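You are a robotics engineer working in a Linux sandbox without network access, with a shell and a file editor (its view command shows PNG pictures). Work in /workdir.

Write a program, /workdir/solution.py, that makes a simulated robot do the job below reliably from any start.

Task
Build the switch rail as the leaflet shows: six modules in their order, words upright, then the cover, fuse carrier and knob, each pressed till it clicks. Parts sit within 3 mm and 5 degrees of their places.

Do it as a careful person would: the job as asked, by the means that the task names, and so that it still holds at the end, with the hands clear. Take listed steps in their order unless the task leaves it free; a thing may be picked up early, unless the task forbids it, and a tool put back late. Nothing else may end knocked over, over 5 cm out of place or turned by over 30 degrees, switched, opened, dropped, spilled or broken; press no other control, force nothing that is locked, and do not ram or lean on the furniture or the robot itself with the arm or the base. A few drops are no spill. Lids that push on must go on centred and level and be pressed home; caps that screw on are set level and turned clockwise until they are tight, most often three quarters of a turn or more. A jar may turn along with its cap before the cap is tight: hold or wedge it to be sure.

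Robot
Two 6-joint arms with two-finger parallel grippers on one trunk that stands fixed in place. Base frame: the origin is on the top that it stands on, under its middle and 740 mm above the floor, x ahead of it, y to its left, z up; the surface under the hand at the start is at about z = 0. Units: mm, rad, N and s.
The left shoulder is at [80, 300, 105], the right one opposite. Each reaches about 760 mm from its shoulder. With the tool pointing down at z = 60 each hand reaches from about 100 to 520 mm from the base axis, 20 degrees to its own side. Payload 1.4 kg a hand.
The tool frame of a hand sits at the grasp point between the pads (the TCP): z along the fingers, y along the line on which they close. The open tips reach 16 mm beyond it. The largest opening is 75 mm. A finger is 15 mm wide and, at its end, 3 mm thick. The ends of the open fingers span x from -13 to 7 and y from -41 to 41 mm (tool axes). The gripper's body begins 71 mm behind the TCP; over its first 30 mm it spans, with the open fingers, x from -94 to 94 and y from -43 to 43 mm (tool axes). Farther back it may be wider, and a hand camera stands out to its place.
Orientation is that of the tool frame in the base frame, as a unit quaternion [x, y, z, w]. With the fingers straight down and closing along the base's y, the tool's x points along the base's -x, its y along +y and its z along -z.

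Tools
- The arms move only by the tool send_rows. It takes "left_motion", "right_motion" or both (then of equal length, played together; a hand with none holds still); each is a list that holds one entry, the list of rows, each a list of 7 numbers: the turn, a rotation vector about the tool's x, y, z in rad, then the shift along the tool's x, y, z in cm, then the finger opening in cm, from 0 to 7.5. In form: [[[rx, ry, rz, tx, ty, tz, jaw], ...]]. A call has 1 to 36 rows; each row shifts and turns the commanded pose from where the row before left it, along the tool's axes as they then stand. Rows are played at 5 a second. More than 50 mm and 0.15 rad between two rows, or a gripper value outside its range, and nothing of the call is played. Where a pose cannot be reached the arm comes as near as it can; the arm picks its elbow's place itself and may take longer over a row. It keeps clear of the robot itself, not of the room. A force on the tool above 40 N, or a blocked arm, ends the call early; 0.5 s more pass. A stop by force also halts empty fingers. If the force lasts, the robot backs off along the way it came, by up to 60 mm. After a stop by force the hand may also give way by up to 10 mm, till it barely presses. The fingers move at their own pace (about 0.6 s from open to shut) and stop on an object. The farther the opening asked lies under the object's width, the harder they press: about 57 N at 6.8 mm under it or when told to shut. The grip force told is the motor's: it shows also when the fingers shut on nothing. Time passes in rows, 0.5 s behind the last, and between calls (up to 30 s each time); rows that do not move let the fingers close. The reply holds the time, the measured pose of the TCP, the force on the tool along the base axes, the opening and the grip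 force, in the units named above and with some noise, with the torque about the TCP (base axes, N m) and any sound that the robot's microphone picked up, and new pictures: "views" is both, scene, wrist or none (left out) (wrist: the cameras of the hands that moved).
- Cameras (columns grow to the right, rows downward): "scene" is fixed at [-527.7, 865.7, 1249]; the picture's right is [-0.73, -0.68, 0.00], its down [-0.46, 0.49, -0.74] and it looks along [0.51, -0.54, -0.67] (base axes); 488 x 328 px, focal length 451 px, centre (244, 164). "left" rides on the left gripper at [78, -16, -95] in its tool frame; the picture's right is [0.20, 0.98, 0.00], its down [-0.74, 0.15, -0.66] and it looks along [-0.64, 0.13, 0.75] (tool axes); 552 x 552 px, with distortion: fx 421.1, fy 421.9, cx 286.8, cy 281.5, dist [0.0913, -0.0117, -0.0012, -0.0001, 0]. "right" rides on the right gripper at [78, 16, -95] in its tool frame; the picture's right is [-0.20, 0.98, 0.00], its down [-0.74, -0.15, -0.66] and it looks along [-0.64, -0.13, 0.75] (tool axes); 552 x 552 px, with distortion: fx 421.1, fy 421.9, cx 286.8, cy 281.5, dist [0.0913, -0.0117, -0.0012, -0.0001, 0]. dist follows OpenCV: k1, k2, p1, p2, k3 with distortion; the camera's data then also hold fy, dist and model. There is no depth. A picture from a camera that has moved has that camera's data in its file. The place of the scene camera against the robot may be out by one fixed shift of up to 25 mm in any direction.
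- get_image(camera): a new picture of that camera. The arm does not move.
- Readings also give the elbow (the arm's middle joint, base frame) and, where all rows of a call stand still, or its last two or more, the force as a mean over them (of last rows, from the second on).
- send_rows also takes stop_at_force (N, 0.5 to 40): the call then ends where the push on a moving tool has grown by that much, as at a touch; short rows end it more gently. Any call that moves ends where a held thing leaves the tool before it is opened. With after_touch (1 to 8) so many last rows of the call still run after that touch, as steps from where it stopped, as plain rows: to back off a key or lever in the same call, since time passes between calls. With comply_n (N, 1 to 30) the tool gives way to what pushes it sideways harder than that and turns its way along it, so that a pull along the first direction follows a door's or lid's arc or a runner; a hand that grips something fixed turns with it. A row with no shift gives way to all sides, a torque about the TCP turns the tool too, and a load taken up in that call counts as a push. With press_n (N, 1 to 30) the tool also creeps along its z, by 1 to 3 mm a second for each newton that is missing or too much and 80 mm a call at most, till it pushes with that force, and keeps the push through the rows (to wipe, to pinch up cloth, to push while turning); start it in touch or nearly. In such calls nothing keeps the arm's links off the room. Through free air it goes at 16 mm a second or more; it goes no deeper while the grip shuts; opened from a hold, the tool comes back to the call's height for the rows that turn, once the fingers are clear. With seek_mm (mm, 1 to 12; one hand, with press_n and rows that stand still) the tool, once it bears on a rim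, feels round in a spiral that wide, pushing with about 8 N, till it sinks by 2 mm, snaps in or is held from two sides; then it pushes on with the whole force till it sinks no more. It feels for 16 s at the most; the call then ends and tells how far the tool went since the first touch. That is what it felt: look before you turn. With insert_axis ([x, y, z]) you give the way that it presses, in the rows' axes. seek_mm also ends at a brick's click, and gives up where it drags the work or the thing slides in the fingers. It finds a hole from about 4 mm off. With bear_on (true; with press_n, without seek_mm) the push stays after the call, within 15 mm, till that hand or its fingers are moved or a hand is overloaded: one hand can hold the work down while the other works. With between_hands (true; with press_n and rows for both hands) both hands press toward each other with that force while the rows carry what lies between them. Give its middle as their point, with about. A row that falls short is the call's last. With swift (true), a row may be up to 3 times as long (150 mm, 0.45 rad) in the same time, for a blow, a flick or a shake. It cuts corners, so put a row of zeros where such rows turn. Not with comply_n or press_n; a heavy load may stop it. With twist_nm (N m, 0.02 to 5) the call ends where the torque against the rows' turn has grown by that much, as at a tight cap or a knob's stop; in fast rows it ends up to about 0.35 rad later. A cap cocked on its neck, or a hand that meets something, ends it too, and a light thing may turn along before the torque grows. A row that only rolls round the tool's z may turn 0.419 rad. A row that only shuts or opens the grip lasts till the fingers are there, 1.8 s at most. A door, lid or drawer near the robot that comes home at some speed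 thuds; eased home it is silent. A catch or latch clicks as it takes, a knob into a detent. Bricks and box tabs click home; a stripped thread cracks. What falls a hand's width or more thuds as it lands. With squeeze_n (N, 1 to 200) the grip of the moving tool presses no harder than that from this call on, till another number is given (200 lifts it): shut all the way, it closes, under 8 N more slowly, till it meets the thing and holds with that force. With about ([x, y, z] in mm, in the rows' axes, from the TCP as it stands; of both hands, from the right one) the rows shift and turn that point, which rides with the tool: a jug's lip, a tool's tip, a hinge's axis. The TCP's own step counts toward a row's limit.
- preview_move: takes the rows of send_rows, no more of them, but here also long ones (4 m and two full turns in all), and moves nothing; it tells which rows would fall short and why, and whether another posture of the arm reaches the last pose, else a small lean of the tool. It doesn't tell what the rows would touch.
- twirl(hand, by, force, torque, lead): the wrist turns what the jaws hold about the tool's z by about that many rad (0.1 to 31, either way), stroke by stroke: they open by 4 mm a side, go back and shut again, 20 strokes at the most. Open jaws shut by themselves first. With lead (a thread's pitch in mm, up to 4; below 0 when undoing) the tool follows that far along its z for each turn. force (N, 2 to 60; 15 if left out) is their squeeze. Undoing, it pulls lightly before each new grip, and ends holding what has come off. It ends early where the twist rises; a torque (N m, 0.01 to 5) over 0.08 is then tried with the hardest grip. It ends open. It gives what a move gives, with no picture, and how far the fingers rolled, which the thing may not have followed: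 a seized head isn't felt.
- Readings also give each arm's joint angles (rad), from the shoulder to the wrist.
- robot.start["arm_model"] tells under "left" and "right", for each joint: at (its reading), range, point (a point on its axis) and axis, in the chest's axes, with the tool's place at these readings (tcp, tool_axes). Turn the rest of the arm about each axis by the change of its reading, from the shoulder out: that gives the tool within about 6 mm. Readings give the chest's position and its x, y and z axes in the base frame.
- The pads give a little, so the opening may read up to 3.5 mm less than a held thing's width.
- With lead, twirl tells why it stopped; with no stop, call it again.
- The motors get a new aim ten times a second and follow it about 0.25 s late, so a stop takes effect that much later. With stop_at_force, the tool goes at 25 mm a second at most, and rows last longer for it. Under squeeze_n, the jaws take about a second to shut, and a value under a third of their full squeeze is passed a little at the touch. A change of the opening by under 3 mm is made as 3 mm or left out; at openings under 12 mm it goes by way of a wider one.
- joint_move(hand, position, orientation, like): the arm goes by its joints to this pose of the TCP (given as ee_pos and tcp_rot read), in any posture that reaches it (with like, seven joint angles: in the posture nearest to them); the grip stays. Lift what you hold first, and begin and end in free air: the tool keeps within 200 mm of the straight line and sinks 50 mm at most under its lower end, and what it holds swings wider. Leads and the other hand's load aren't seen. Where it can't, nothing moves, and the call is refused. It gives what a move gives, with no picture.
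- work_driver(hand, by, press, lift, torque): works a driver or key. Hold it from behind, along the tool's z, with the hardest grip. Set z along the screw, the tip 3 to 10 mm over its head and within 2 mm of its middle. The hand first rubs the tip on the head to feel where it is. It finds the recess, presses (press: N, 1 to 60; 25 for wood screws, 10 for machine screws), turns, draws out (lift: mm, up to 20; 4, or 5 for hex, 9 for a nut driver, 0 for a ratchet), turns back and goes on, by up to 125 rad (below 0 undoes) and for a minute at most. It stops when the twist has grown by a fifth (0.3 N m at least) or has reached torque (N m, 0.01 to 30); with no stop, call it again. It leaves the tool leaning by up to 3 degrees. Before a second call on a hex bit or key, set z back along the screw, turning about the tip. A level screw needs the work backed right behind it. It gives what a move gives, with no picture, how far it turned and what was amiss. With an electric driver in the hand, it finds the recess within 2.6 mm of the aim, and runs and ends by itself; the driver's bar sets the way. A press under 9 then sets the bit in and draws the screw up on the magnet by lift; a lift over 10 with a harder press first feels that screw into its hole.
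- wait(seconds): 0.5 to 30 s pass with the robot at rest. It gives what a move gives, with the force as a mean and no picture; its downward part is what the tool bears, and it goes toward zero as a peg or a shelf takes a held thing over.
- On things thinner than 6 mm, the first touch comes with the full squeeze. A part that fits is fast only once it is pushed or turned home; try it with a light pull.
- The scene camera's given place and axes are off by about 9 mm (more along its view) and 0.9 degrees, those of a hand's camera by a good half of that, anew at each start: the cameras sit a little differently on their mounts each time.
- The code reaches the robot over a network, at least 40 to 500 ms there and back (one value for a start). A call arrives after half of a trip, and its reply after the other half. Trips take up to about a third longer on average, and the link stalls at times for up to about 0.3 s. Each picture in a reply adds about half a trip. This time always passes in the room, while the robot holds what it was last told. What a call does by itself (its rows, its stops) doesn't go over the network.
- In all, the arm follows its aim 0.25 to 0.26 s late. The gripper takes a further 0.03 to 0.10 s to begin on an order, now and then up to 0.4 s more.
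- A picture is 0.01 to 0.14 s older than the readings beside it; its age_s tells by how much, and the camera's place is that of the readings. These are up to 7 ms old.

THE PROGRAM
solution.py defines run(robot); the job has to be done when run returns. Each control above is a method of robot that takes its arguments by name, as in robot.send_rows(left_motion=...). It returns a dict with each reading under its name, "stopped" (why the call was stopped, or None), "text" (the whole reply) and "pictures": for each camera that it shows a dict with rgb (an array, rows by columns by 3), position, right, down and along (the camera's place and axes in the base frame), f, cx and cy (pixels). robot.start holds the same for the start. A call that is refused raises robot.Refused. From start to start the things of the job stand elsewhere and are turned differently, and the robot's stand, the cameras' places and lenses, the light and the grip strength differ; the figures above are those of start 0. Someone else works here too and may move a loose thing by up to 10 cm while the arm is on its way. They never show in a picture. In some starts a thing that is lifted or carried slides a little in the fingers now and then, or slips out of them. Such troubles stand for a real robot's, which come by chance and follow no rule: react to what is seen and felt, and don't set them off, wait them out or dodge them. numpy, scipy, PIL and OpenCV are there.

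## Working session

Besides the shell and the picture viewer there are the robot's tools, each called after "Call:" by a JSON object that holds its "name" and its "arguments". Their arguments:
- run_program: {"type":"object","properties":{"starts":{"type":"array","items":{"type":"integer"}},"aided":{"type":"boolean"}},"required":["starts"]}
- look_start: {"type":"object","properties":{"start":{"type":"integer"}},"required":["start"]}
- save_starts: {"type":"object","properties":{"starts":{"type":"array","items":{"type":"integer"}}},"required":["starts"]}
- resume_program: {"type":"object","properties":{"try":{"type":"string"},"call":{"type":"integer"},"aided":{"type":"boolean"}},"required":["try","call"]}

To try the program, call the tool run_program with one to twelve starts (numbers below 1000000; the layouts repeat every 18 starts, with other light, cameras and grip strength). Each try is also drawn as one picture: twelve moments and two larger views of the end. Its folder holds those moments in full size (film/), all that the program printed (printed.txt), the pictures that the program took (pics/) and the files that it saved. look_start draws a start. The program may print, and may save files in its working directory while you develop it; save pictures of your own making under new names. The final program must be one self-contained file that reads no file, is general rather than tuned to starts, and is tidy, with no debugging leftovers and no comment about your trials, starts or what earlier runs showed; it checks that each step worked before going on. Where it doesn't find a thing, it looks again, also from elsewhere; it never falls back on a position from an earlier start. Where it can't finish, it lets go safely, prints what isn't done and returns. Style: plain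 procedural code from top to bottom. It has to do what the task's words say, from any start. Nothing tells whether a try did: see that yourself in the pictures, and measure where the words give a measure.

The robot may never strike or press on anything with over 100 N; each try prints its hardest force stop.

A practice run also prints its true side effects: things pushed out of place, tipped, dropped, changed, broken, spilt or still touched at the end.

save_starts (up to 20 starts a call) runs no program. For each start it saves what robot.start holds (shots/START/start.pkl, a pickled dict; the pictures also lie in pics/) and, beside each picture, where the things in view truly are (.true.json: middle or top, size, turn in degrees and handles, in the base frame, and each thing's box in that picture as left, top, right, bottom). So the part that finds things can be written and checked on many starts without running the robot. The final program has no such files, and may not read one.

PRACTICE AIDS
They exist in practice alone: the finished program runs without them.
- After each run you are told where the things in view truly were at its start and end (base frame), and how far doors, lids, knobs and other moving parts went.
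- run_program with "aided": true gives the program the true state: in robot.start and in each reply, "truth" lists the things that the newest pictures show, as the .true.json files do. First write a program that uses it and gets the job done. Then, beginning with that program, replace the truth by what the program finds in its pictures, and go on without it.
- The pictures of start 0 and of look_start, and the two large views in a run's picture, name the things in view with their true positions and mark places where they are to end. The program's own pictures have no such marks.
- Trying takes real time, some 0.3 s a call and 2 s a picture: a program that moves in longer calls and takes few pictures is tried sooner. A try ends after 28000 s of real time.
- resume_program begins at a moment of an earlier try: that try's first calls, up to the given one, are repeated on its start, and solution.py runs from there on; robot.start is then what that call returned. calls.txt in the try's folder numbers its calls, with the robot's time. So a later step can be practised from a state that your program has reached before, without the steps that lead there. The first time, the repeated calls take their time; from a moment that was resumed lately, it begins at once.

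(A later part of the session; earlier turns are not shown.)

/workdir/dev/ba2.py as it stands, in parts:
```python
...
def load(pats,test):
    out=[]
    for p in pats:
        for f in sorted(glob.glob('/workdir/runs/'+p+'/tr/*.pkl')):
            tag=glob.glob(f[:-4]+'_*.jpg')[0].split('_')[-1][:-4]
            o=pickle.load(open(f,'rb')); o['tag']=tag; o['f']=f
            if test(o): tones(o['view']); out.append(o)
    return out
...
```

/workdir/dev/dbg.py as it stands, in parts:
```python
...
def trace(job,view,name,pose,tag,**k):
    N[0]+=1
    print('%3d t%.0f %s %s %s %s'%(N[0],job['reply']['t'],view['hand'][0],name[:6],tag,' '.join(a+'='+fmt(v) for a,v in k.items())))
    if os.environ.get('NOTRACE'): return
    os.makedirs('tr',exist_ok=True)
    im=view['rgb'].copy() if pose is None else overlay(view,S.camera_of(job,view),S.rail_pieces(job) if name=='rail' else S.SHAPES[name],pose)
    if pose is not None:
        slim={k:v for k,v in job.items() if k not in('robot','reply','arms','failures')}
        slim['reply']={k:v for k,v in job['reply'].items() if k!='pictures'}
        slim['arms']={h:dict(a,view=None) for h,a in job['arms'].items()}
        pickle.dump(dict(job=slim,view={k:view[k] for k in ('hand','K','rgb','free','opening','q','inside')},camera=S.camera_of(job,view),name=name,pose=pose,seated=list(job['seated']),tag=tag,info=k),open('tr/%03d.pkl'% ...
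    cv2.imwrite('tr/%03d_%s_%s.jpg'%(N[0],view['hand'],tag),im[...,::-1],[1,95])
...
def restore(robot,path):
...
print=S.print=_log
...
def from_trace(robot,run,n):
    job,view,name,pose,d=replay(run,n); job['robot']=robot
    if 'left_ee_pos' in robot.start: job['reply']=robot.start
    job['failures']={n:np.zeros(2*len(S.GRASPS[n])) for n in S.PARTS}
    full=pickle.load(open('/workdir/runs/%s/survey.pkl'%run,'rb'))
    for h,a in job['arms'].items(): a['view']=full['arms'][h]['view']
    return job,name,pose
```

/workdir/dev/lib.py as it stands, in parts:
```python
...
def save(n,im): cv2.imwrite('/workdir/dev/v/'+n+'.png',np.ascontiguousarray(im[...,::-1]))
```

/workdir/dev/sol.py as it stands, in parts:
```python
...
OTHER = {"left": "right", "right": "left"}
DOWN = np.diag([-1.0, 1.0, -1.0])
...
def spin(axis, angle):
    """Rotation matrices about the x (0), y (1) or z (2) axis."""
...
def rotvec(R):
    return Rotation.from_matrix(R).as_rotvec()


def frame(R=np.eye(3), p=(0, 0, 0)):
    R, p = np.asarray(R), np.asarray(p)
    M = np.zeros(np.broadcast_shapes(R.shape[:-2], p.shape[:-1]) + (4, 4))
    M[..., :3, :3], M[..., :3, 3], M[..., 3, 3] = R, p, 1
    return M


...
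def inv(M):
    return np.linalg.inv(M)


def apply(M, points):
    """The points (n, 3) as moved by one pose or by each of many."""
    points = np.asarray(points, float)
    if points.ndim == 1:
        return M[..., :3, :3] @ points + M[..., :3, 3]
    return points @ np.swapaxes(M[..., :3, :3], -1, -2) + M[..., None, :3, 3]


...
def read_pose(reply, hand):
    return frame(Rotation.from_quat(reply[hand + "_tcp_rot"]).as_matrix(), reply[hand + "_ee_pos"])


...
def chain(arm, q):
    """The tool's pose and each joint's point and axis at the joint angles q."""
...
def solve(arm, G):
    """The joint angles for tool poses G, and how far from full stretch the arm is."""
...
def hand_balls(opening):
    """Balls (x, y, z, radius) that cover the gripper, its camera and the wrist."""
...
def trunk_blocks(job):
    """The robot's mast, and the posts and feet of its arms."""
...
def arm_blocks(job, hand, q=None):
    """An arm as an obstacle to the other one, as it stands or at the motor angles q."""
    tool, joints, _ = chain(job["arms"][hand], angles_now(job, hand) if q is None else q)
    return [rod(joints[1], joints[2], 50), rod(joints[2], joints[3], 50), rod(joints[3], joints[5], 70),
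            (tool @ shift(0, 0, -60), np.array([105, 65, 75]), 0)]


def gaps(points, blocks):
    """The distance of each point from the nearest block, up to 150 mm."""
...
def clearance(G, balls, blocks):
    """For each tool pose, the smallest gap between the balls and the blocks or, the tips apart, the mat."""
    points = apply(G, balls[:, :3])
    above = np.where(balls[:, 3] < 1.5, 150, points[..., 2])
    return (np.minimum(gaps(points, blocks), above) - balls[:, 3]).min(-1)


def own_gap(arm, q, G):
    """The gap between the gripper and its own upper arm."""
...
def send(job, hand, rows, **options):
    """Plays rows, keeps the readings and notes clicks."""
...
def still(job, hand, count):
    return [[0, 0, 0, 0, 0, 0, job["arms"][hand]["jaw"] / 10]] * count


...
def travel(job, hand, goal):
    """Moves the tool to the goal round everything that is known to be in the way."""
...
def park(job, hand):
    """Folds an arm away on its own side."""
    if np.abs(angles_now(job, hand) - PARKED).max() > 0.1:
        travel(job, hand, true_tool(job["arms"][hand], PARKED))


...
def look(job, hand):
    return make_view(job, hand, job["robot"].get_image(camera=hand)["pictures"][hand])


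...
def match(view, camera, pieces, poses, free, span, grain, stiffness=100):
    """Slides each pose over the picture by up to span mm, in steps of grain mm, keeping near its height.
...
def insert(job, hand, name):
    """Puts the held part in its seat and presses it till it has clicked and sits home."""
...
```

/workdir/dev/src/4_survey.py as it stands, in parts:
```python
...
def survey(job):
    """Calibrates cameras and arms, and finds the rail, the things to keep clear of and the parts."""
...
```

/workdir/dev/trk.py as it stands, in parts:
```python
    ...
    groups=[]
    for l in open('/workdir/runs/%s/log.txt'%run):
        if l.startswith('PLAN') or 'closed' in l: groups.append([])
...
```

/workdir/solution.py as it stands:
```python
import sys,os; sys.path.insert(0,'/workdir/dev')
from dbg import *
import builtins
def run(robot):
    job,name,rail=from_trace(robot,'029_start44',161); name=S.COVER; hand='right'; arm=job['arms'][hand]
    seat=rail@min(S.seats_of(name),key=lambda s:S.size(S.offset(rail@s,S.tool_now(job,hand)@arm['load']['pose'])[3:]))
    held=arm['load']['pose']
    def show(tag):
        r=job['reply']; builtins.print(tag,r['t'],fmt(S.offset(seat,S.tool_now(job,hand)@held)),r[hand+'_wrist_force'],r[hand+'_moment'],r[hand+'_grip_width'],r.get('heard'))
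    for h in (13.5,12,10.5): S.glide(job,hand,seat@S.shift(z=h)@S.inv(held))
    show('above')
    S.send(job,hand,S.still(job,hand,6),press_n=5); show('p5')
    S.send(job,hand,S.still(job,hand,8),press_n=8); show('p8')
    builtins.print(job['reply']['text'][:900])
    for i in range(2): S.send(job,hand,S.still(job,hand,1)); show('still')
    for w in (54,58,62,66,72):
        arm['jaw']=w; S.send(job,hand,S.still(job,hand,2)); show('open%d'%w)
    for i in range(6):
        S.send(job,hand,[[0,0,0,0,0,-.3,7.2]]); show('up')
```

Call:
{"name": "resume_program", "arguments": {"try": "029_start44", "call": 576}}

```text
start 44: the program ran to its end; ended at 1148 s after 18 calls; force stops 0; side effects: none; picture: runs/031_start44/film.png
truly, at the start (base frame, mm): white fuse module middle [464.0, -266.0, 17.0], turned 96.0 degrees; red oven module middle [192.0, -40.0, 14.0], turned 158.0 degrees; blue fridge module middle [137.0, 196.0, 14.0], turned 60.0 degrees; green washer module middle [390.0, -216.0, 14.0], turned 140.0 degrees; yellow hood module middle [419.0, 198.0, 14.0], turned 156.0 degrees; grey dimmer module middle [478.0, 35.0, 14.0], turned 133.0 degrees; switch rail cover middle [371.0, -17.0, 4.0], turned 91.0 degrees; black fuse carrier middle [141.0, -392.0, 10.0], turned -14.0 degrees; dimmer knob middle [239.0, 77.0, 9.0], turned -51.0 degrees; rail housing carton middle [515.0, 460.0, 30.0], turned -92.0 degrees; rail module carton middle [515.0, -540.0, 30.0], turned -88.0 degrees; switch rail leaflet middle [624.0, -40.0, 133.0], turned -90.0 degrees
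truly, at the end (base frame, mm): white fuse module middle [300.0, 37.0, 37.0], turned 90.0 degrees; red oven module middle [300.0, 7.0, 40.0], turned -90.0 degrees; blue fridge module middle [300.0, -24.0, 40.0], turned -90.0 degrees; green washer module middle [300.0, -56.0, 40.0], turned -90.0 degrees; yellow hood module middle [300.0, -87.0, 40.0], turned -89.0 degrees; grey dimmer module middle [300.0, -118.0, 43.0], turned 90.0 degrees; switch rail cover middle [300.0, -40.0, 50.0], turned 90.0 degrees; black fuse carrier middle [141.0, -392.0, 10.0], turned -14.0 degrees; dimmer knob middle [239.0, 77.0, 9.0], turned -51.0 degrees; switch rail leaflet middle [624.0, -40.0, 133.0], turned -90.0 degrees; rail housing carton middle [515.0, 460.0, 30.0], turned -92.0 degrees
above 1131.0 [0.1 0.7 12.2 -0.0 0.0 0.1] [-0.2, 0.3, 0.0] [0.01, -0.03, 0.04] 57.0 None
p5 1132.9 [1.5 0.1 1.1 -0.1 -0.3 -0.1] [1.9, 0.6, 3.8] [0.03, 0.28, -0.06] 57.0 None
p8 1135.2 [1.3 0.1 -0.3 0.0 -0.4 -0.1] [1.7, 2.5, 8.7] [0.01, 0.28, -0.04] 57.0 None
t: 1135.2
left_ee_pos: [224.9, 465.7, 162.3]
left_tcp_rot: [-0.384, 0.915, 0.043, 0.113]
left_wrist_force: [0.6, 0.4, 0.6]
left_mean force: [0.0, 0.05, -0.02]
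left_moment: [0.0, 0.0, -0.02]
left_grip_width: 60.0
left_grip_force: 0.1
left_joint angles: [-0.794, -0.192, 0.0, 1.836, 1.253, 1.562, 0.002]
left_elbow: [39.0, 278.3, 363.9]
right_ee_pos: [300.3, -42.6, 66.5]
right_tcp_rot: [-0.692, 0.722, -0.016, 0.008]
right_wrist_force: [1.7, 2.5, 8.7]
right_mean force: [1.57, 1.06, 7.01]
right_moment: [0.01, 0.28, -0.04]
right_grip_width: 57.0
right_grip_force: 58.2
right_joint angles: [0.909, 0.447, 0.0, 1.511, 1.173, 1.604, -0.621]
right_elbow: [142.1, -193.9, 342.9]
right joints allow a turn about the tool's z of: [2.793, -1.396]
chest position: [0.0, 0.1, 105.0]
chest axes: [[1.0, 0.0, 0.0001], [0.0, 1.0, 0.0], [-0.0001, 0.0, 1.0]]
still 1136.0 [1.3 -0.1 -0.4 0.0 -0.4 -0.1] [1.2, 1.8, 8.8] [-0.09, 0.28, 0.0] 57.0 None
still 1136.9 [1.3 -0.1 -0.4 0.0 -0.4 -0.1] [2.1, 2.4, 9.0] [-0.07, 0.28, 0.0] 57.0 None
open54 1137.9 [1.4 0.0 -0.4 0.0 -0.4 -0.1] [1.5, 1.7, 8.0] [0.03, 0.3, -0.04] 57.4 None
open58 1139.5 [1.4 -1.0 -3.0 -0.2 -0.4 -0.1] [-0.8, -0.9, 0.6] [0.01, 0.0, -0.02] 58.1 None
open62 1140.5 [1.6 -0.7 -3.2 -0.2 -0.4 -0.1] [-1.4, -0.5, -0.8] [-0.01, 0.03, -0.03] 62.3 None
open66 1141.6 [2.2 -0.3 -2.9 0.1 -0.3 -0.1] [0.0, -0.7, 0.6] [0.03, -0.03, -0.01] 66.1 None
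open72 1142.7 [1.8 -0.6 -3.3 0.0 -0.4 -0.1] [0.6, 0.7, -0.1] [0.01, -0.04, 0.0] 72.2 None
up 1143.6 [1.9 0.7 -0.4 0.1 -0.3 -0.1] [-1.0, -0.1, -0.4] [-0.01, -0.01, -0.04] 72.2 None
up 1144.4 [2.2 0.6 1.6 0.1 -0.3 -0.1] [1.2, -0.7, -0.9] [-0.01, 0.01, -0.01] 72.2 None
up 1145.3 [2.1 0.1 4.5 0.0 -0.2 -0.1] [-1.0, -1.0, -0.4] [-0.01, -0.01, -0.02] 72.2 None
up 1146.2 [1.6 0.8 7.8 0.1 -0.3 -0.1] [1.7, 1.3, 0.4] [0.04, -0.02, 0.0] 72.2 None
up 1147.0 [1.6 -0.1 9.9 -0.1 -0.3 -0.1] [0.0, -0.6, -1.8] [-0.02, 0.03, 0.01] 72.2 None
up 1147.9 [1.6 0.8 13.4 0.0 -0.2 0.1] [-0.1, -0.2, -0.7] [0.01, 0.01, 0.01] 72.2 None
```

```bash
cd /workdir && python3 - <<'E'
s=open('solution.py').read()
s=s[:s.index("    for h in (13.5")]+'''    show('start'); arm['jaw']=72
    S.send(job,hand,S.still(job,hand,1)); show('open')
    for i in range(2): S.send(job,hand,S.still(job,hand,1)); show('still')
    S.look(job,hand); robot.get_image(camera='scene')
    for i in range(7):
        S.send(job,hand,[[0,0,0,0,0,-.3,7.2]]); show('up')
'''
open('solution.py','w').write(s)
E
```

```text
(no output)
```

Call:
{"name": "resume_program", "arguments": {"try": "029_start44", "call": 582}}

```text
start 44: the program ran to its end; ended at 1145 s after 12 calls; force stops 0; side effects: none; picture: runs/032_start44/film.png
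truly, at the start (base frame, mm): white fuse module middle [464.0, -266.0, 17.0], turned 96.0 degrees; red oven module middle [192.0, -40.0, 14.0], turned 158.0 degrees; blue fridge module middle [137.0, 196.0, 14.0], turned 60.0 degrees; green washer module middle [390.0, -216.0, 14.0], turned 140.0 degrees; yellow hood module middle [419.0, 198.0, 14.0], turned 156.0 degrees; grey dimmer module middle [478.0, 35.0, 14.0], turned 133.0 degrees; switch rail cover middle [371.0, -17.0, 4.0], turned 91.0 degrees; black fuse carrier middle [141.0, -392.0, 10.0], turned -14.0 degrees; dimmer knob middle [239.0, 77.0, 9.0], turned -51.0 degrees; rail housing carton middle [515.0, 460.0, 30.0], turned -92.0 degrees; rail module carton middle [515.0, -540.0, 30.0], turned -88.0 degrees; switch rail leaflet middle [624.0, -40.0, 133.0], turned -90.0 degrees
truly, at the end (base frame, mm): white fuse module middle [300.0, 37.0, 37.0], turned 90.0 degrees; red oven module middle [300.0, 6.0, 40.0], turned -90.0 degrees; blue fridge module middle [300.0, -25.0, 40.0], turned -90.0 degrees; green washer module middle [300.0, -56.0, 40.0], turned -90.0 degrees; yellow hood module middle [300.0, -87.0, 40.0], turned -89.0 degrees; grey dimmer module middle [300.0, -118.0, 43.0], turned 90.0 degrees; switch rail cover middle [300.0, -40.0, 48.0], turned 90.0 degrees; black fuse carrier middle [141.0, -392.0, 10.0], turned -14.0 degrees; dimmer knob middle [239.0, 77.0, 9.0], turned -51.0 degrees; switch rail leaflet middle [624.0, -40.0, 133.0], turned -90.0 degrees; rail housing carton middle [515.0, 460.0, 30.0], turned -92.0 degrees
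start 1135.3 [1.1 0.8 -1.3 0.1 -0.1 0.2] [0.7, 1.1, 5.1] [-0.03, 0.39, -0.06] 57.0 snap
open 1136.3 [0.8 -0.1 -3.3 0.0 -0.2 0.2] [0.0, -0.2, 0.3] [0.01, 0.01, 0.02] 72.2 pop
still 1137.2 [0.7 -0.1 -3.4 0.0 -0.2 0.2] [-0.1, -0.7, 0.4] [0.04, 0.02, 0.01] 72.2 snap
still 1138.0 [0.7 -0.2 -3.4 0.0 -0.2 0.2] [0.8, -0.4, 0.6] [0.0, 0.0, 0.04] 72.2 None
up 1139.5 [1.2 1.0 -1.4 0.1 -0.3 0.3] [-0.1, -1.0, -0.2] [0.01, 0.01, 0.0] 72.2 None
up 1140.4 [1.3 1.0 1.4 0.0 -0.4 0.3] [0.8, -1.5, -0.9] [0.04, 0.02, 0.03] 72.2 None
up 1141.2 [1.8 1.0 4.5 0.0 -0.4 0.3] [-1.0, -1.1, -0.3] [0.02, 0.04, 0.02] 72.2 None
up 1142.1 [0.6 1.1 6.8 -0.1 -0.2 0.4] [0.6, -0.6, -0.3] [0.02, -0.02, 0.03] 72.2 None
up 1143.0 [1.3 1.4 9.9 -0.1 -0.2 0.3] [0.2, -0.1, -0.9] [0.06, 0.0, -0.03] 72.2 None
up 1143.8 [0.5 0.6 12.1 -0.1 -0.2 0.4] [-0.3, -0.7, -1.4] [0.03, 0.04, -0.01] 72.2 None
up 1144.7 [0.5 1.4 15.4 -0.1 -0.2 0.4] [0.4, 0.2, 0.0] [-0.01, 0.04, -0.01] 72.2 None
```

```bash
cd /workdir/dev && cat > mast.py <<'E'
from dbg import *
import sys,glob,builtins,re
def feats(arm,q):
    G,J,A=S.chain(arm,q); out=[]
    def seg(a,b):
        p=a+np.linspace(0,1,30)[:,None]*(b-a); d=np.hypot(p[:,0],p[:,1]); return d.min(),p[d.argmin(),2]
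    b=S.hand_balls(0); b=b[b[:,3]>20]; P=S.apply(G,b[:,:3])
    return [*seg(J[1],J[2]),*seg(J[2],J[3]),*seg(J[3],J[5]),(np.hypot(P[:,0],P[:,1])-b[:,3]).min()]
ok=[]
for run in sorted(glob.glob('/workdir/runs/02[79]_*')):
    job=pickle.load(open(run+'/survey.pkl','rb')); last=None
    for l in open(run+'/log.txt'):
        m=re.match(r'PLAN .* (left|right) ',l)
        if m: hand=m[1]
        if 'SHORT' in l:
            q=np.array([float(x) for x in l[l.rindex('[')+1:l.rindex(']')].split()]); h='left' if 'left' in l else 'right' if 'right' in l else hand
            s='%s %s %s %s'%(run[-2:],h[0],re.search(r'row \d+: (.*?);',l)[1][-22:] if 'row' in l else l[:60],' '.join('%.0f'%x for x in feats(job['arms'][h],q)))
            if last is None or abs(q-last).max()>.08: builtins.print(s,q)
            last=q
    for f in glob.glob(run+'/tr/*.pkl'):
        d=pickle.load(open(f,'rb')); ok.append(feats(job['arms'][d['view']['hand']],d['view']['q']))
ok=np.array(ok)
for c in (2,4,6): builtins.print(c,np.unique(np.sort(ok[:,c])[:60].round()))
E
python3 mast.py
```

```text
24 l (1 is at the shoulder) 225 346 199 354 247 364 160 [1.06 0.42 1.32 1.39 1.6  2.05]
29 l  meet the robot's body 126 287 99 289 200 292 75 [1.44 0.81 0.98 1.26 1.67 0.98]
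37 r  meet the robot's body 167 329 110 312 166 296 89 [1.4  0.56 1.38 1.07 1.34 1.84]
44 r  meet the robot's body 176 340 84 292 121 266 51 [1.49 0.47 1.64 0.43 1.85 0.41]
2 [ 71.  79.  80.  81.  82.  83.  89. 107. 108. 109. 110. 121. 122. 123. 125. 127. 128. 129. 130. 131. 132. 133. 134. 135. 136. 137. 138. 140. 141. 142.]
4 [112. 114. 115. 116. 123. 138. 144. 149. 150. 151. 152. 154. 155. 158. 159. 160. 161. 162. 163. 164. 165. 166. 167. 168. 169. 170. 171. 172. 173. 174. 175. 176. 177. 178. 179.]
6 [42. 44. 45. 46. 48. 49. 53. 54. 56. 62. 64. 65. 66. 67. 71. 72. 73. 74. 75. 76. 77. 78. 79. 80. 81. 82. 83. 84. 85. 87. 88.]
```

```bash
cd /workdir && awk '$2>228 && $2<262' runs/029_start45/calls.txt | tr '\n' ';'; grep "checkpoint survey" runs/029_start45/log.txt; cat > solution.py <<'E'
import sys,os; sys.path.insert(0,'/workdir/dev')
from dbg import *
import builtins
def run(robot):
    job=restore(robot,'029_start45/survey'); rng=np.random.default_rng(1); out=[]
    S.send(job,'left',S.still(job,'left',1))
    for hand in S.HANDS: S.park(job,hand)
    for hand in S.HANDS:
        arm=job['arms'][hand]; sg=1 if hand=='left' else -1
        S.travel(job,hand,S.frame(S.spin(2,-sg*.8)@S.DOWN,(300,sg*100,170)))
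        A=S.read_pose(job['reply'],hand); n=0
        while n<450:
            p=np.array([rng.uniform(30,260),sg*rng.uniform(-330,420),rng.uniform(15,70)])
            az=np.arctan2(*(p-arm['points'][0])[1::-1])
            G=S.frame(S.spin(2,az+rng.normal(0,.8))@S.DOWN@S.spin(1,rng.uniform(-.8,.6)*(rng.random()<.7)),p)
            q,m=S.solve(arm,G); m=min(m,np.minimum(q-arm['limits'][:,0],arm['limits'][:,1]-q).min())
            if m<.02 or S.clearance(G,S.hand_balls(40),S.trunk_blocks(job))<-15: continue
            D=S.inv(A)@G; t=robot.preview_move(**{hand+'_motion':[[[*map(float,S.rotvec(D[:3,:3])),*map(float,D[:3,3]/10),4.0]]]})['text']
            out.append((hand,q,G,t)); n+=1
        S.park(job,hand)
    pickle.dump(out,open('/workdir/dev/prev.pkl','wb')); builtins.print(out[0][3][:300])
E
```

```text
75 245.1 s send_rows;76 245.5 s get_image;77 252.4 s send_rows;78 255.3 s send_rows;79 255.7 s get_image;80 259.2 s send_rows;checkpoint survey t 285.4 cpu 62 wall 296
```

Call:
{"name": "resume_program", "arguments": {"try": "029_start45", "call": 80}}

```text
start 45: the program crashed; ended at 266 s after 2 calls; force stops 0; side effects: none; picture: runs/033_start45/film.png
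truly, at the start (base frame, mm): white fuse module middle [165.0, -173.0, 17.0], turned -96.0 degrees; red oven module middle [288.0, -293.0, 14.0], turned -74.0 degrees; blue fridge module middle [309.0, 343.0, 14.0], turned 73.0 degrees; green washer module middle [366.0, -189.0, 14.0], turned 107.0 degrees; yellow hood module middle [347.0, 242.0, 14.0], turned -16.0 degrees; grey dimmer module middle [241.0, -113.0, 14.0], turned 151.0 degrees; switch rail cover middle [406.0, 46.0, 4.0], turned -93.0 degrees; black fuse carrier middle [157.0, -34.0, 10.0], turned 70.0 degrees; dimmer knob middle [303.0, 126.0, 9.0], turned 57.0 degrees; rail housing carton middle [515.0, 460.0, 30.0], turned -92.0 degrees; rail module carton middle [515.0, -540.0, 30.0], turned -88.0 degrees; switch rail leaflet middle [608.0, -49.0, 133.0], turned -93.0 degrees
truly, at the end (base frame, mm): white fuse module middle [165.0, -173.0, 17.0], turned -96.0 degrees; red oven module middle [288.0, -293.0, 14.0], turned -74.0 degrees; blue fridge module middle [309.0, 343.0, 14.0], turned 73.0 degrees; green washer module middle [366.0, -189.0, 14.0], turned 107.0 degrees; yellow hood module middle [347.0, 242.0, 14.0], turned -16.0 degrees; switch rail cover middle [406.0, 46.0, 4.0], turned -93.0 degrees; black fuse carrier middle [157.0, -34.0, 10.0], turned 70.0 degrees; dimmer knob middle [303.0, 126.0, 9.0], turned 57.0 degrees; rail module carton middle [515.0, -540.0, 30.0], turned -88.0 degrees; switch rail leaflet middle [608.0, -49.0, 133.0], turned -93.0 degrees; rail housing carton middle [515.0, 460.0, 30.0], turned -92.0 degrees
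Traceback (most recent call last):
  File "solution.py", line 10, in run
    S.travel(job,hand,S.frame(S.spin(2,-sg*.8)@S.DOWN,(300,sg*100,170)))
    ~~~~~~~~^^^^^^^^^^^^^^^^^^^^^^^^^^^^^^^^^^^^^^^^^^^^^^^^^^^^^^^^^^^^
  File "/workdir/dev/sol.py", line 558, in travel
    raise Setback("the %s hand did not get there (%s)" % (hand, stopped or "it fell short"))
sol.Setback: the left hand did not get there (it fell short)
```

```bash
cd /workdir && cut -c1-400 runs/033_start45/log.txt; sed -i 's/(300,sg\*100,170)/(300,sg*200,110)/' solution.py
```

```text
    SHORT ['left hand out of reach, approached as far as the arm can: row 22 (row 22: joint 4 at its end (1 is at the shoulder); short by 9.0 mm and 0.035 rad)'] [ 0.47  0.28  1.31  1.53  1.53 -0.09]
```

Call:
{"name": "resume_program", "arguments": {"try": "029_start45", "call": 80}}

```text
start 45: the program ran to its end; ended at 656 s after 905 calls; force stops 0; side effects: none; picture: runs/034_start45/film.png
truly, at the start (base frame, mm): white fuse module middle [165.0, -173.0, 17.0], turned -96.0 degrees; red oven module middle [288.0, -293.0, 14.0], turned -74.0 degrees; blue fridge module middle [309.0, 343.0, 14.0], turned 73.0 degrees; green washer module middle [366.0, -189.0, 14.0], turned 107.0 degrees; yellow hood module middle [347.0, 242.0, 14.0], turned -16.0 degrees; grey dimmer module middle [241.0, -113.0, 14.0], turned 151.0 degrees; switch rail cover middle [406.0, 46.0, 4.0], turned -93.0 degrees; black fuse carrier middle [157.0, -34.0, 10.0], turned 70.0 degrees; dimmer knob middle [303.0, 126.0, 9.0], turned 57.0 degrees; rail housing carton middle [515.0, 460.0, 30.0], turned -92.0 degrees; rail module carton middle [515.0, -540.0, 30.0], turned -88.0 degrees; switch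 rail leaflet middle [608.0, -49.0, 133.0], turned -93.0 degrees
truly, at the end (base frame, mm): white fuse module middle [165.0, -173.0, 17.0], turned -96.0 degrees; red oven module middle [288.0, -293.0, 14.0], turned -74.0 degrees; blue fridge module middle [309.0, 343.0, 14.0], turned 73.0 degrees; green washer module middle [366.0, -189.0, 14.0], turned 107.0 degrees; yellow hood module middle [347.0, 242.0, 14.0], turned -16.0 degrees; switch rail cover middle [406.0, 46.0, 4.0], turned -93.0 degrees; black fuse carrier middle [157.0, -34.0, 10.0], turned 70.0 degrees; dimmer knob middle [303.0, 126.0, 9.0], turned 57.0 degrees; rail module carton middle [515.0, -540.0, 30.0], turned -88.0 degrees; rail housing carton middle [515.0, 460.0, 30.0], turned -92.0 degrees
every row is in reach
```

```bash
cd /workdir/dev && cat > mast2.py <<'E'
from dbg import *
import builtins,re,collections
P=builtins.print
job=pickle.load(open('/workdir/runs/029_start45/survey.pkl','rb')); out=pickle.load(open('prev.pkl','rb'))
P(collections.Counter(re.sub(r'[\d.]+','#',t)[:95] for *_,t in out).most_common(8))
rows=[]
for h,q,G,t in out:
    arm=job['arms'][h]; _,J,A=S.chain(arm,q); o=job['arms'][S.OTHER[h]]
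    def seg(a,b):
        p=a+np.linspace(0,1,30)[:,None]*(b-a); return np.hypot(p[:,0],p[:,1]).min()
    b=S.hand_balls(0); b=b[b[:,3]>20]; pts=S.apply(G,b[:,:3])
    fore=J[2]+np.linspace(0,1,10)[:,None]*(J[3]-J[2])
    rows.append([('body' in t)+2*('other arm' in t),seg(J[2],J[3]),(np.hypot(pts[:,0],pts[:,1])-b[:,3]).min(),(S.gaps(pts,S.trunk_blocks(job))-b[:,3]).min(),S.own_gap(arm,q,G),S.gaps(fore,S.arm_blocks(job,S.OTHER[h],S.PARKED)).min(),(S.gaps(pts,S.arm_blocks(job,S.OTHER[h],S.PARKED))-b[:,3]).min(),'every row' in t,h=='left',*q,*G[:3,3]])
R=np.array(rows,float); np.save('mast.npy',R)
for c,n,bins in((1,'fore',[0,60,70,80,90,100,110,120,130,150,900]),(3,'hand-trunk',[-99,-10,-5,0,5,10,15,20,30,40,900]),(4,'own',[-99,-10,0,5,10,15,20,30,40,900]),(6,'hand-other',[-99,-20,0,20,40,60,900])):
    rest=np.ones(len(R),bool)
    for c2,lim in((1,130),(3,30),(4,30),(6,40)):
        if c2!=c: rest&=R[:,c2]>lim
    P(n,' '.join('<%d:%d/%d'%(b,(R[k,7]==0).sum(),k.sum()) for a,b in zip(bins,bins[1:]) if (k:=rest&(R[:,c]>a)&(R[:,c]<=b)).any()))
E
python3 mast2.py
```

```text
[('every row is in reach', 800), ("right hand would fall short: row # (row #: the arm would meet the robot's body; short by # mm a", 53), ("left hand would fall short: row # (row #: the arm would meet the robot's body; short by # mm an", 40), ('right hand would fall short: row # (row #: the arm would meet the other arm; short by # mm and ', 3), ('left hand would fall short: row # (row #: the arm would meet the other arm; short by # mm and #', 2), ('right hand would fall short: row # (row #: joint # at its end (# is at the shoulder); short by ', 1), ('right hand would fall short: row # (row #: joint #, # at its end (# is at the shoulder); short ', 1)]
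fore <110:0/1 <120:0/2 <130:0/4 <150:0/29 <900:0/348
hand-trunk <-10:0/3 <-5:0/4 <0:0/13 <5:0/16 <10:0/15 <15:0/14 <20:0/7 <30:0/35 <40:0/42 <900:0/335
own <-10:3/4 <0:1/4 <5:0/3 <10:0/5 <15:0/6 <20:0/9 <30:0/24 <40:0/33 <900:0/344
hand-other <40:0/1 <60:0/10 <900:0/367
```

```bash
cd /workdir/dev && python3 - <<'E'
from dbg import *
import builtins; P=builtins.print
R=np.load('mast.npy'); bad=R[:,0]==1
job=pickle.load(open('/workdir/runs/029_start45/survey.pkl','rb')); out=pickle.load(open('prev.pkl','rb'))
k=R[:,4]>5
F=[]
for h,q,G,t in out:
    J=S.chain(job['arms'][h],q)[1]
    p=J[2]+np.linspace(0,1,30)[:,None]*(J[3]-J[2]); d=np.hypot(p[:,0],p[:,1])
    w=J[3]+np.linspace(0,1,10)[:,None]*(J[5]-J[3]); 
    F.append([d.min(),p[d.argmin(),2],np.hypot(w[:,0],w[:,1]).min(),J[3,2]])
F=np.array(F)
P('fore dist rows, hand-trunk cols')
for a,b in zip(*(lambda x:(x,x[1:]))([0,40,60,70,80,85,90,95,100,105,110,115,120,130,150,900])):
    P('%4d'%b,' '.join('%7s'%('%d/%d'%(bad[j].sum(),j.sum())) for c,d in zip(*(lambda x:(x,x[1:]))([-99,-5,5,15,30,900])) for j in [k&(F[:,0]>a)&(F[:,0]<=b)&(R[:,3]>c)&(R[:,3]<=d)]))
j=k&(F[:,0]<125)&(F[:,0]>70)
P(np.c_[bad[j],F[j],R[j,3],R[j,9]*np.where(R[j,8],-1,1)*57][np.argsort(F[j,0])][::2].round().astype(int).tolist())
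E
```

```text
fore dist rows, hand-trunk cols
  40     3/5     1/1     0/0     1/2     0/0
  60     0/2     0/1     0/2     0/0     0/0
  70     2/2     1/3     0/1     0/0     0/0
  80     0/1     0/1     0/1     0/1     0/0
  85     0/2     0/1     1/2     0/2     0/0
  90     0/2     1/3     0/0     0/2     0/0
  95     0/2     0/0     1/2     0/0     0/0
 100     0/1     0/0     0/3     0/2     0/2
 105     0/3     1/2     1/2     0/1     0/2
 110     0/1     0/2     0/1     0/3     0/2
 115     1/1     0/2     0/2     0/2     0/4
 120     0/4     0/2     0/0     0/2     0/0
 130     0/5     0/3     0/4     0/8     0/6
 150     0/5    0/19    0/16    0/11    0/30
 900     1/7    0/23    0/31    1/81   0/392
[[0, 76, 294, 169, 284, 14, 87], [0, 79, 282, 108, 254, -11, 86], [0, 81, 297, 178, 299, 19, 86], [0, 81, 296, 176, 292, 28, 85], [0, 82, 283, 122, 247, -13, 85], [0, 85, 300, 144, 276, 6, 85], [0, 86, 313, 132, 296, 3, 84], [0, 87, 281, 188, 266, -11, 84], [0, 89, 277, 202, 281, -1, -84], [1, 91, 296, 187, 299, 11, -84], [0, 93, 294, 191, 300, -6, -83], [0, 96, 287, 203, 313, 6, 83], [0, 97, 278, 180, 250, 41, -82], [0, 98, 283, 207, 307, 12, -82], [0, 99, 310, 140, 289, -12, -82], [0, 100, 310, 178, 307, 30, -82], [0, 102, 282, 168, 242, 15, -81], [1, 103, 280, 163, 239, 0, 81], [0, 104, 296, 174, 273, 23, 81], [0, 104, 273, 180, 226, 32, -81], [0, 105, 301, 191, 298, 9, -81], [0, 108, 297, 198, 294, 23, -80], [0, 109, 280, 156, 239, 22, 80], [0, 109, 266, 223, 261, -4, 80], [0, 110, 275, 125, 228, -14, 80], [0, 112, 278, 218, 284, 11, -80], [0, 112, 300, 171, 275, 31, 79], [0, 113, 308, 176, 290, 33, -79], [0, 113, 242, 242, 277, -2, 79], [1, 114, 232, 248, 240, -6, 79], [0, 115, 306, 186, 291, 25, 79], [0, 116, 314, 128, 302, -11, -79], [0, 118, 279, 206, 246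, -12, -78], [0, 119, 302, 150, 275, 1, 78], [0, 121, 234, 251, 269, 1, 78], [0, 122, 290, 156, 255, 23, 77], [0, 123, 314, 179, 298, 48, -77], [0, 123, 306, 134, 292, -15, -77], [0, 124, 243, 122, 243, -3, -77], [0, 125, 262, 125, 262, -14, 88]]
```

```bash
cd /workdir/dev && python3 - <<'E'
from dbg import *
import builtins; P=builtins.print
R=np.load('mast.npy'); bad=R[:,0]>0
job=pickle.load(open('/workdir/runs/029_start45/survey.pkl','rb')); out=pickle.load(open('prev.pkl','rb'))
import re
for i in np.flatnonzero(bad&(R[:,4]>5)):
    h,q,G,t=out[i]; J=S.chain(job['arms'][h],q)[1]; s=[1,1 if h=='right' else -1,1]
    P(int(R[i,0]),h[0],(G[:3,3]*s).round().astype(int),(J[3]*s).round().astype(int),(J[5]*s).round().astype(int),'trunk %.0f'%R[i,3],'cam',(S.apply(G,[86,0,-109])*s).round().astype(int),re.search(r'by ([\d.]+) mm',t)[1])
for h,q in(('left',[1.44,.81,.98,1.26,1.67,.98]),('right',[1.4,.56,1.38,1.07,1.34,1.84]),('right',[1.49,.47,1.64,.43,1.85,.41])):
    G,J,_=S.chain(job['arms'][h],np.array(q)); P(h,G[:3,3].round(),J[2].round(),J[3].round(),J[5].round(),S.apply(G,[86,0,-109]).round())
k=(R[:,9]>1.35)&~bad; P(np.sort(R[k,9]).round(2)[-30:]); P(job['arms']['left']['limits'][0],job['arms']['right']['limits'][0])
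E
grep -h SHORT ../runs/029_start44/log.txt ../runs/029_start37/log.txt ../runs/027_start29/log.txt| cut -c1-260 | sed -n '1p;20p;$p'
```

```text
2 l [ 77 133  56] [ 69 177 297] [ 69 177 187] trunk 9 cam [ 92  49 165] 11.0
1 l [ 55 178  31] [ 66 143 273] [ 58 174 169] trunk -12 cam [130  85 102] 24.0
1 l [ 57 152  18] [ 28 115 258] [ 40 141 155] trunk -12 cam [-48  84  77] 136.0
1 l [100 199  41] [120 132 274] [115 176 176] trunk 8 cam [169  90  92] 16.0
1 l [ 62 167  33] [ 63 147 277] [ 58 173 171] trunk -9 cam [117  70 114] 12.0
2 l [121 208  61] [ 93 157 298] [106 194 197] trunk -6 cam [ 30 121 119] 9.0
1 l [ 72 179  30] [ 90 110 264] [ 84 157 166] trunk 8 cam [131  66  84] 14.0
1 l [ 59 183  62] [108 153 299] [ 91 171 196] trunk 11 cam [182 138 107] 12.0
1 l [ 60 225  30] [ 31  94 233] [ 37 167 154] trunk -13 cam [ 9 97 46] 132.0
1 l [108 216  64] [ 71 134 291] [ 84 186 197] trunk 2 cam [ 27 111 105] 13.0
1 r [ 38 201  42] [  0 191 283] [  0 191 174] trunk -7 cam [125 224 148] 35.0
1 r [ 80 198  17] [120 110 239] [111 161 146] trunk 0 cam [167  94  47] 24.0
1 r [ 67 238  44] [ 16 139 258] [ 28 196 170] trunk -1 cam [-26 137  65] 140.0
2 r [ 32 209  52] [ 34 194 296] [ 36 219 189] trunk -13 cam [ -8 106 136] 60.0
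1 r [105 233  26] [ 99  95 228] [105 172 150] trunk 3 cam [104  96  43] 33.0
2 r [ 35 184  41] [ 40 187 286] [ 41 204 178] trunk -8 cam [  6  85 135] 38.0
1 r [231 264  22] [153 196 240] [181 240 148] trunk -6 cam [107 205  45] 30.0
2 r [ 79 183  60] [ 35 183 300] [ 35 183 191] trunk -0 cam [165 182 169] 28.0
1 r [ 59 183  30] [-48 170 238] [-33 170 132] trunk 16 cam [ 93 188 165] 21.0
1 r [  87 -415   70] [  44 -504  292] [  50 -480  186] trunk 26 cam [ 115 -366  196] 7.0
1 r [ 81 -51  23] [  82 -180  230] [  88 -108  149] trunk -13 cam [  97 -187   44] 39.0
left [ 100. -160.   48.] [ 87.  91. 287.] [ 120. -159.  292.] [ 125. -169.  183.] [  12. -114.  144.]
right [ 59. 159.  73.] [  87. -142.  328.] [130. 104. 296.] [124. 120. 188.] [  5. 174. 200.]
right [128. 178.  46.] [  71. -161.  340.] [ 91.  79. 266.] [105. 140. 177.] [55. 65. 80.]
[1.46 1.47 1.47 1.48 1.48 1.48 1.48 1.48 1.48 1.49 1.49 1.5  1.5  1.5  1.5  1.51 1.51 1.52 1.54 1.55 1.55 1.56 1.57 1.57 1.58 1.67 1.67 1.68 1.8  1.96]
[-2.58  3.02] [-2.58  3.02]
    SHORT ["right hand out of reach, approached as far as the arm can: row 2 (row 2: the arm would meet the robot's body; short by 5.0 mm and 0.0 rad)"] [1.49 0.47 1.64 0.43 1.85 0.41]
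    SHORT ["right hand out of reach, approached as far as the arm can: row 1 (row 1: the arm would meet the robot's body; short by 11.0 mm and 0.0 rad)"] [1.4  0.56 1.38 1.07 1.34 1.84]
    SHORT ["left hand out of reach, approached as far as the arm can: row 1 (row 1: the arm would meet the robot's body; short by 7.0 mm and 0.0 rad)"] [1.44 0.81 1.   1.25 1.66 0.98]
```

```bash
cd /workdir/dev && python3 - <<'E'
from dbg import *
import builtins; P=builtins.print
R=np.load('mast.npy'); bad=R[:,0]>0
job=pickle.load(open('/workdir/runs/029_start45/survey.pkl','rb')); out=pickle.load(open('prev.pkl','rb'))
b=S.hand_balls(0); b=b[b[:,3]>20]; tb=S.trunk_blocks(job)
def f(h,q):
    G,J,_=S.chain(job['arms'][h],np.array(q)); p=S.apply(G,b[:,:3]); o=3 if h=='left' else 1
    up=J[1]+np.linspace(0,1,20)[:,None]*(J[2]-J[1]); fo=J[2]+np.linspace(0,1,20)[:,None]*(J[3]-J[2])
    return [(S.gaps(p,[k])-b[:,3]).min() for k in (tb[0],tb[o],tb[o+1],tb[4-o])]+[np.hypot(*fo[:,:2].T).min(),np.hypot(*up[:,:2].T).min(),fo[np.hypot(*fo[:,:2].T).argmin(),2]]
for h,q in(('left',[1.44,.81,.98,1.26,1.67,.98]),('right',[1.4,.56,1.38,1.07,1.34,1.84]),('right',[1.49,.47,1.64,.43,1.85,.41])): P(np.round(f(h,q)))
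F=np.array([f(h,q) for h,q,_,_ in out]); k=R[:,4]>5
for c,n in((0,'mast'),(1,'other post'),(3,'own post')):
    rest=k.copy()
    for c2 in {0,1,3}-{c}: rest&=F[:,c2]>30
    bins=[-99,-10,0,10,20,30,40,60,900]
    P(n,' '.join('<%d:%d/%d'%(y,bad[j].sum(),j.sum()) for x,y in zip(bins,bins[1:]) for j in [rest&(F[:,c]>x)&(F[:,c]<=y)]))
P(F[bad&k].round())
E
grep -B4 -A3 -m1 SHORT ../runs/029_start44/log.txt | cut -c1-200
```

```text
[ 21.  16.  65.  65.  99. 126. 288.]
[ 35.  43.  65.  65. 110. 167. 311.]
[ -3.  25.  65.  65.  84. 176. 293.]
mast <-10:1/14 <0:0/25 <10:0/47 <20:0/29 <30:0/43 <40:0/35 <60:0/69 <900:0/334
other post <-10:1/2 <0:5/10 <10:2/7 <20:2/8 <30:0/12 <40:0/7 <60:0/21 <900:0/410
own post <-10:0/1 <0:0/7 <10:0/9 <20:0/17 <30:1/33 <40:0/33 <60:0/55 <900:0/350
[[  9.  16.  65.  65.  66.  98. 278.]
 [ 33. -12.  65.  65.  64. 124. 291.]
 [-12.  18.  65.  65.  37. 137. 288.]
 [ 60.   8.  65.  65. 101. 144. 295.]
 [ 32.  -9.  65.  65.  62. 121. 291.]
 [ 37.  -5.  65.  65.  81. 120. 294.]
 [ 23.   8.  65.  65.  81. 152. 293.]
 [ 63.  10.  65.  65.  91. 127. 296.]
 [-13.  15.  58.  65.  38. 148. 268.]
 [ 29.   2.  65.  65.  68. 134. 302.]
 [ 52.  -7.  65.  65.  24.  63. 250.]
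 [ 50.   0.  61.  65. 103. 153. 281.]
 [ 25.  -1.  65.  65.  30. 115. 282.]
 [ 21. -13.  65.  65.  44.  68. 247.]
 [ 25.   3.  56.  65.  90. 156. 274.]
 [  3.  -8.  65.  65.  47.  80. 263.]
 [ 65.  -6.  11.  65. 114. 119. 231.]
 [ 47.  -0.  65.  65.  44.  81. 269.]
 [ 37.  16.  65.  65.  10.  75. 255.]
 [ 65.  65.  65.  26. 270. 270. 362.]
 [-13.  65.  65.  35. 197. 287. 230.]]
PLAN blue fridge module right 46 60 tilt 37 [147.54 215.9 ] -> (array([ 290., -315.]), np.float64(1.0)) c4.3
 51 t442 r blue f track sure=0.59 shown=1.00 moved=[1.5 2.3 5.7 0.1 1.8 2.9]
 52 t444 r blue f track sure=0.89 shown=1.00 moved=[-1.6 -1.9 7.3 0.8 0.7 -3.4]
 53 t445 r blue f track sure=0.85 shown=1.00 moved=[-2.5 0.3 7.6 1.3 0.5 0.3]
    SHORT ["right hand out of reach, approached as far as the arm can: row 2 (row 2: the arm would meet the robot's body; short by 5.0 mm and 0.0 rad)"] [1.49 0.47 1.64 0.43 1.85 0.41]
    SHORT ["right hand out of reach, approached as far as the arm can: row 1 (row 1: the arm would meet the robot's body; short by 7.0 mm and 0.0 rad)"] [1.49 0.47 1.63 0.42 1.85 0.41]
    SHORT ["right hand out of reach, approached as far as the arm can: row 1 (row 1: the arm would meet the robot's body; short by 8.0 mm and 0.0 rad)"] [1.49 0.47 1.63 0.42 1.85 0.41]
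    SHORT ["right hand out of reach, approached as far as the arm can: row 1 (row 1: the arm would meet the robot's body; short by 8.0 mm and 0.0 rad)"] [1.49 0.47 1.63 0.42 1.85 0.41]
```

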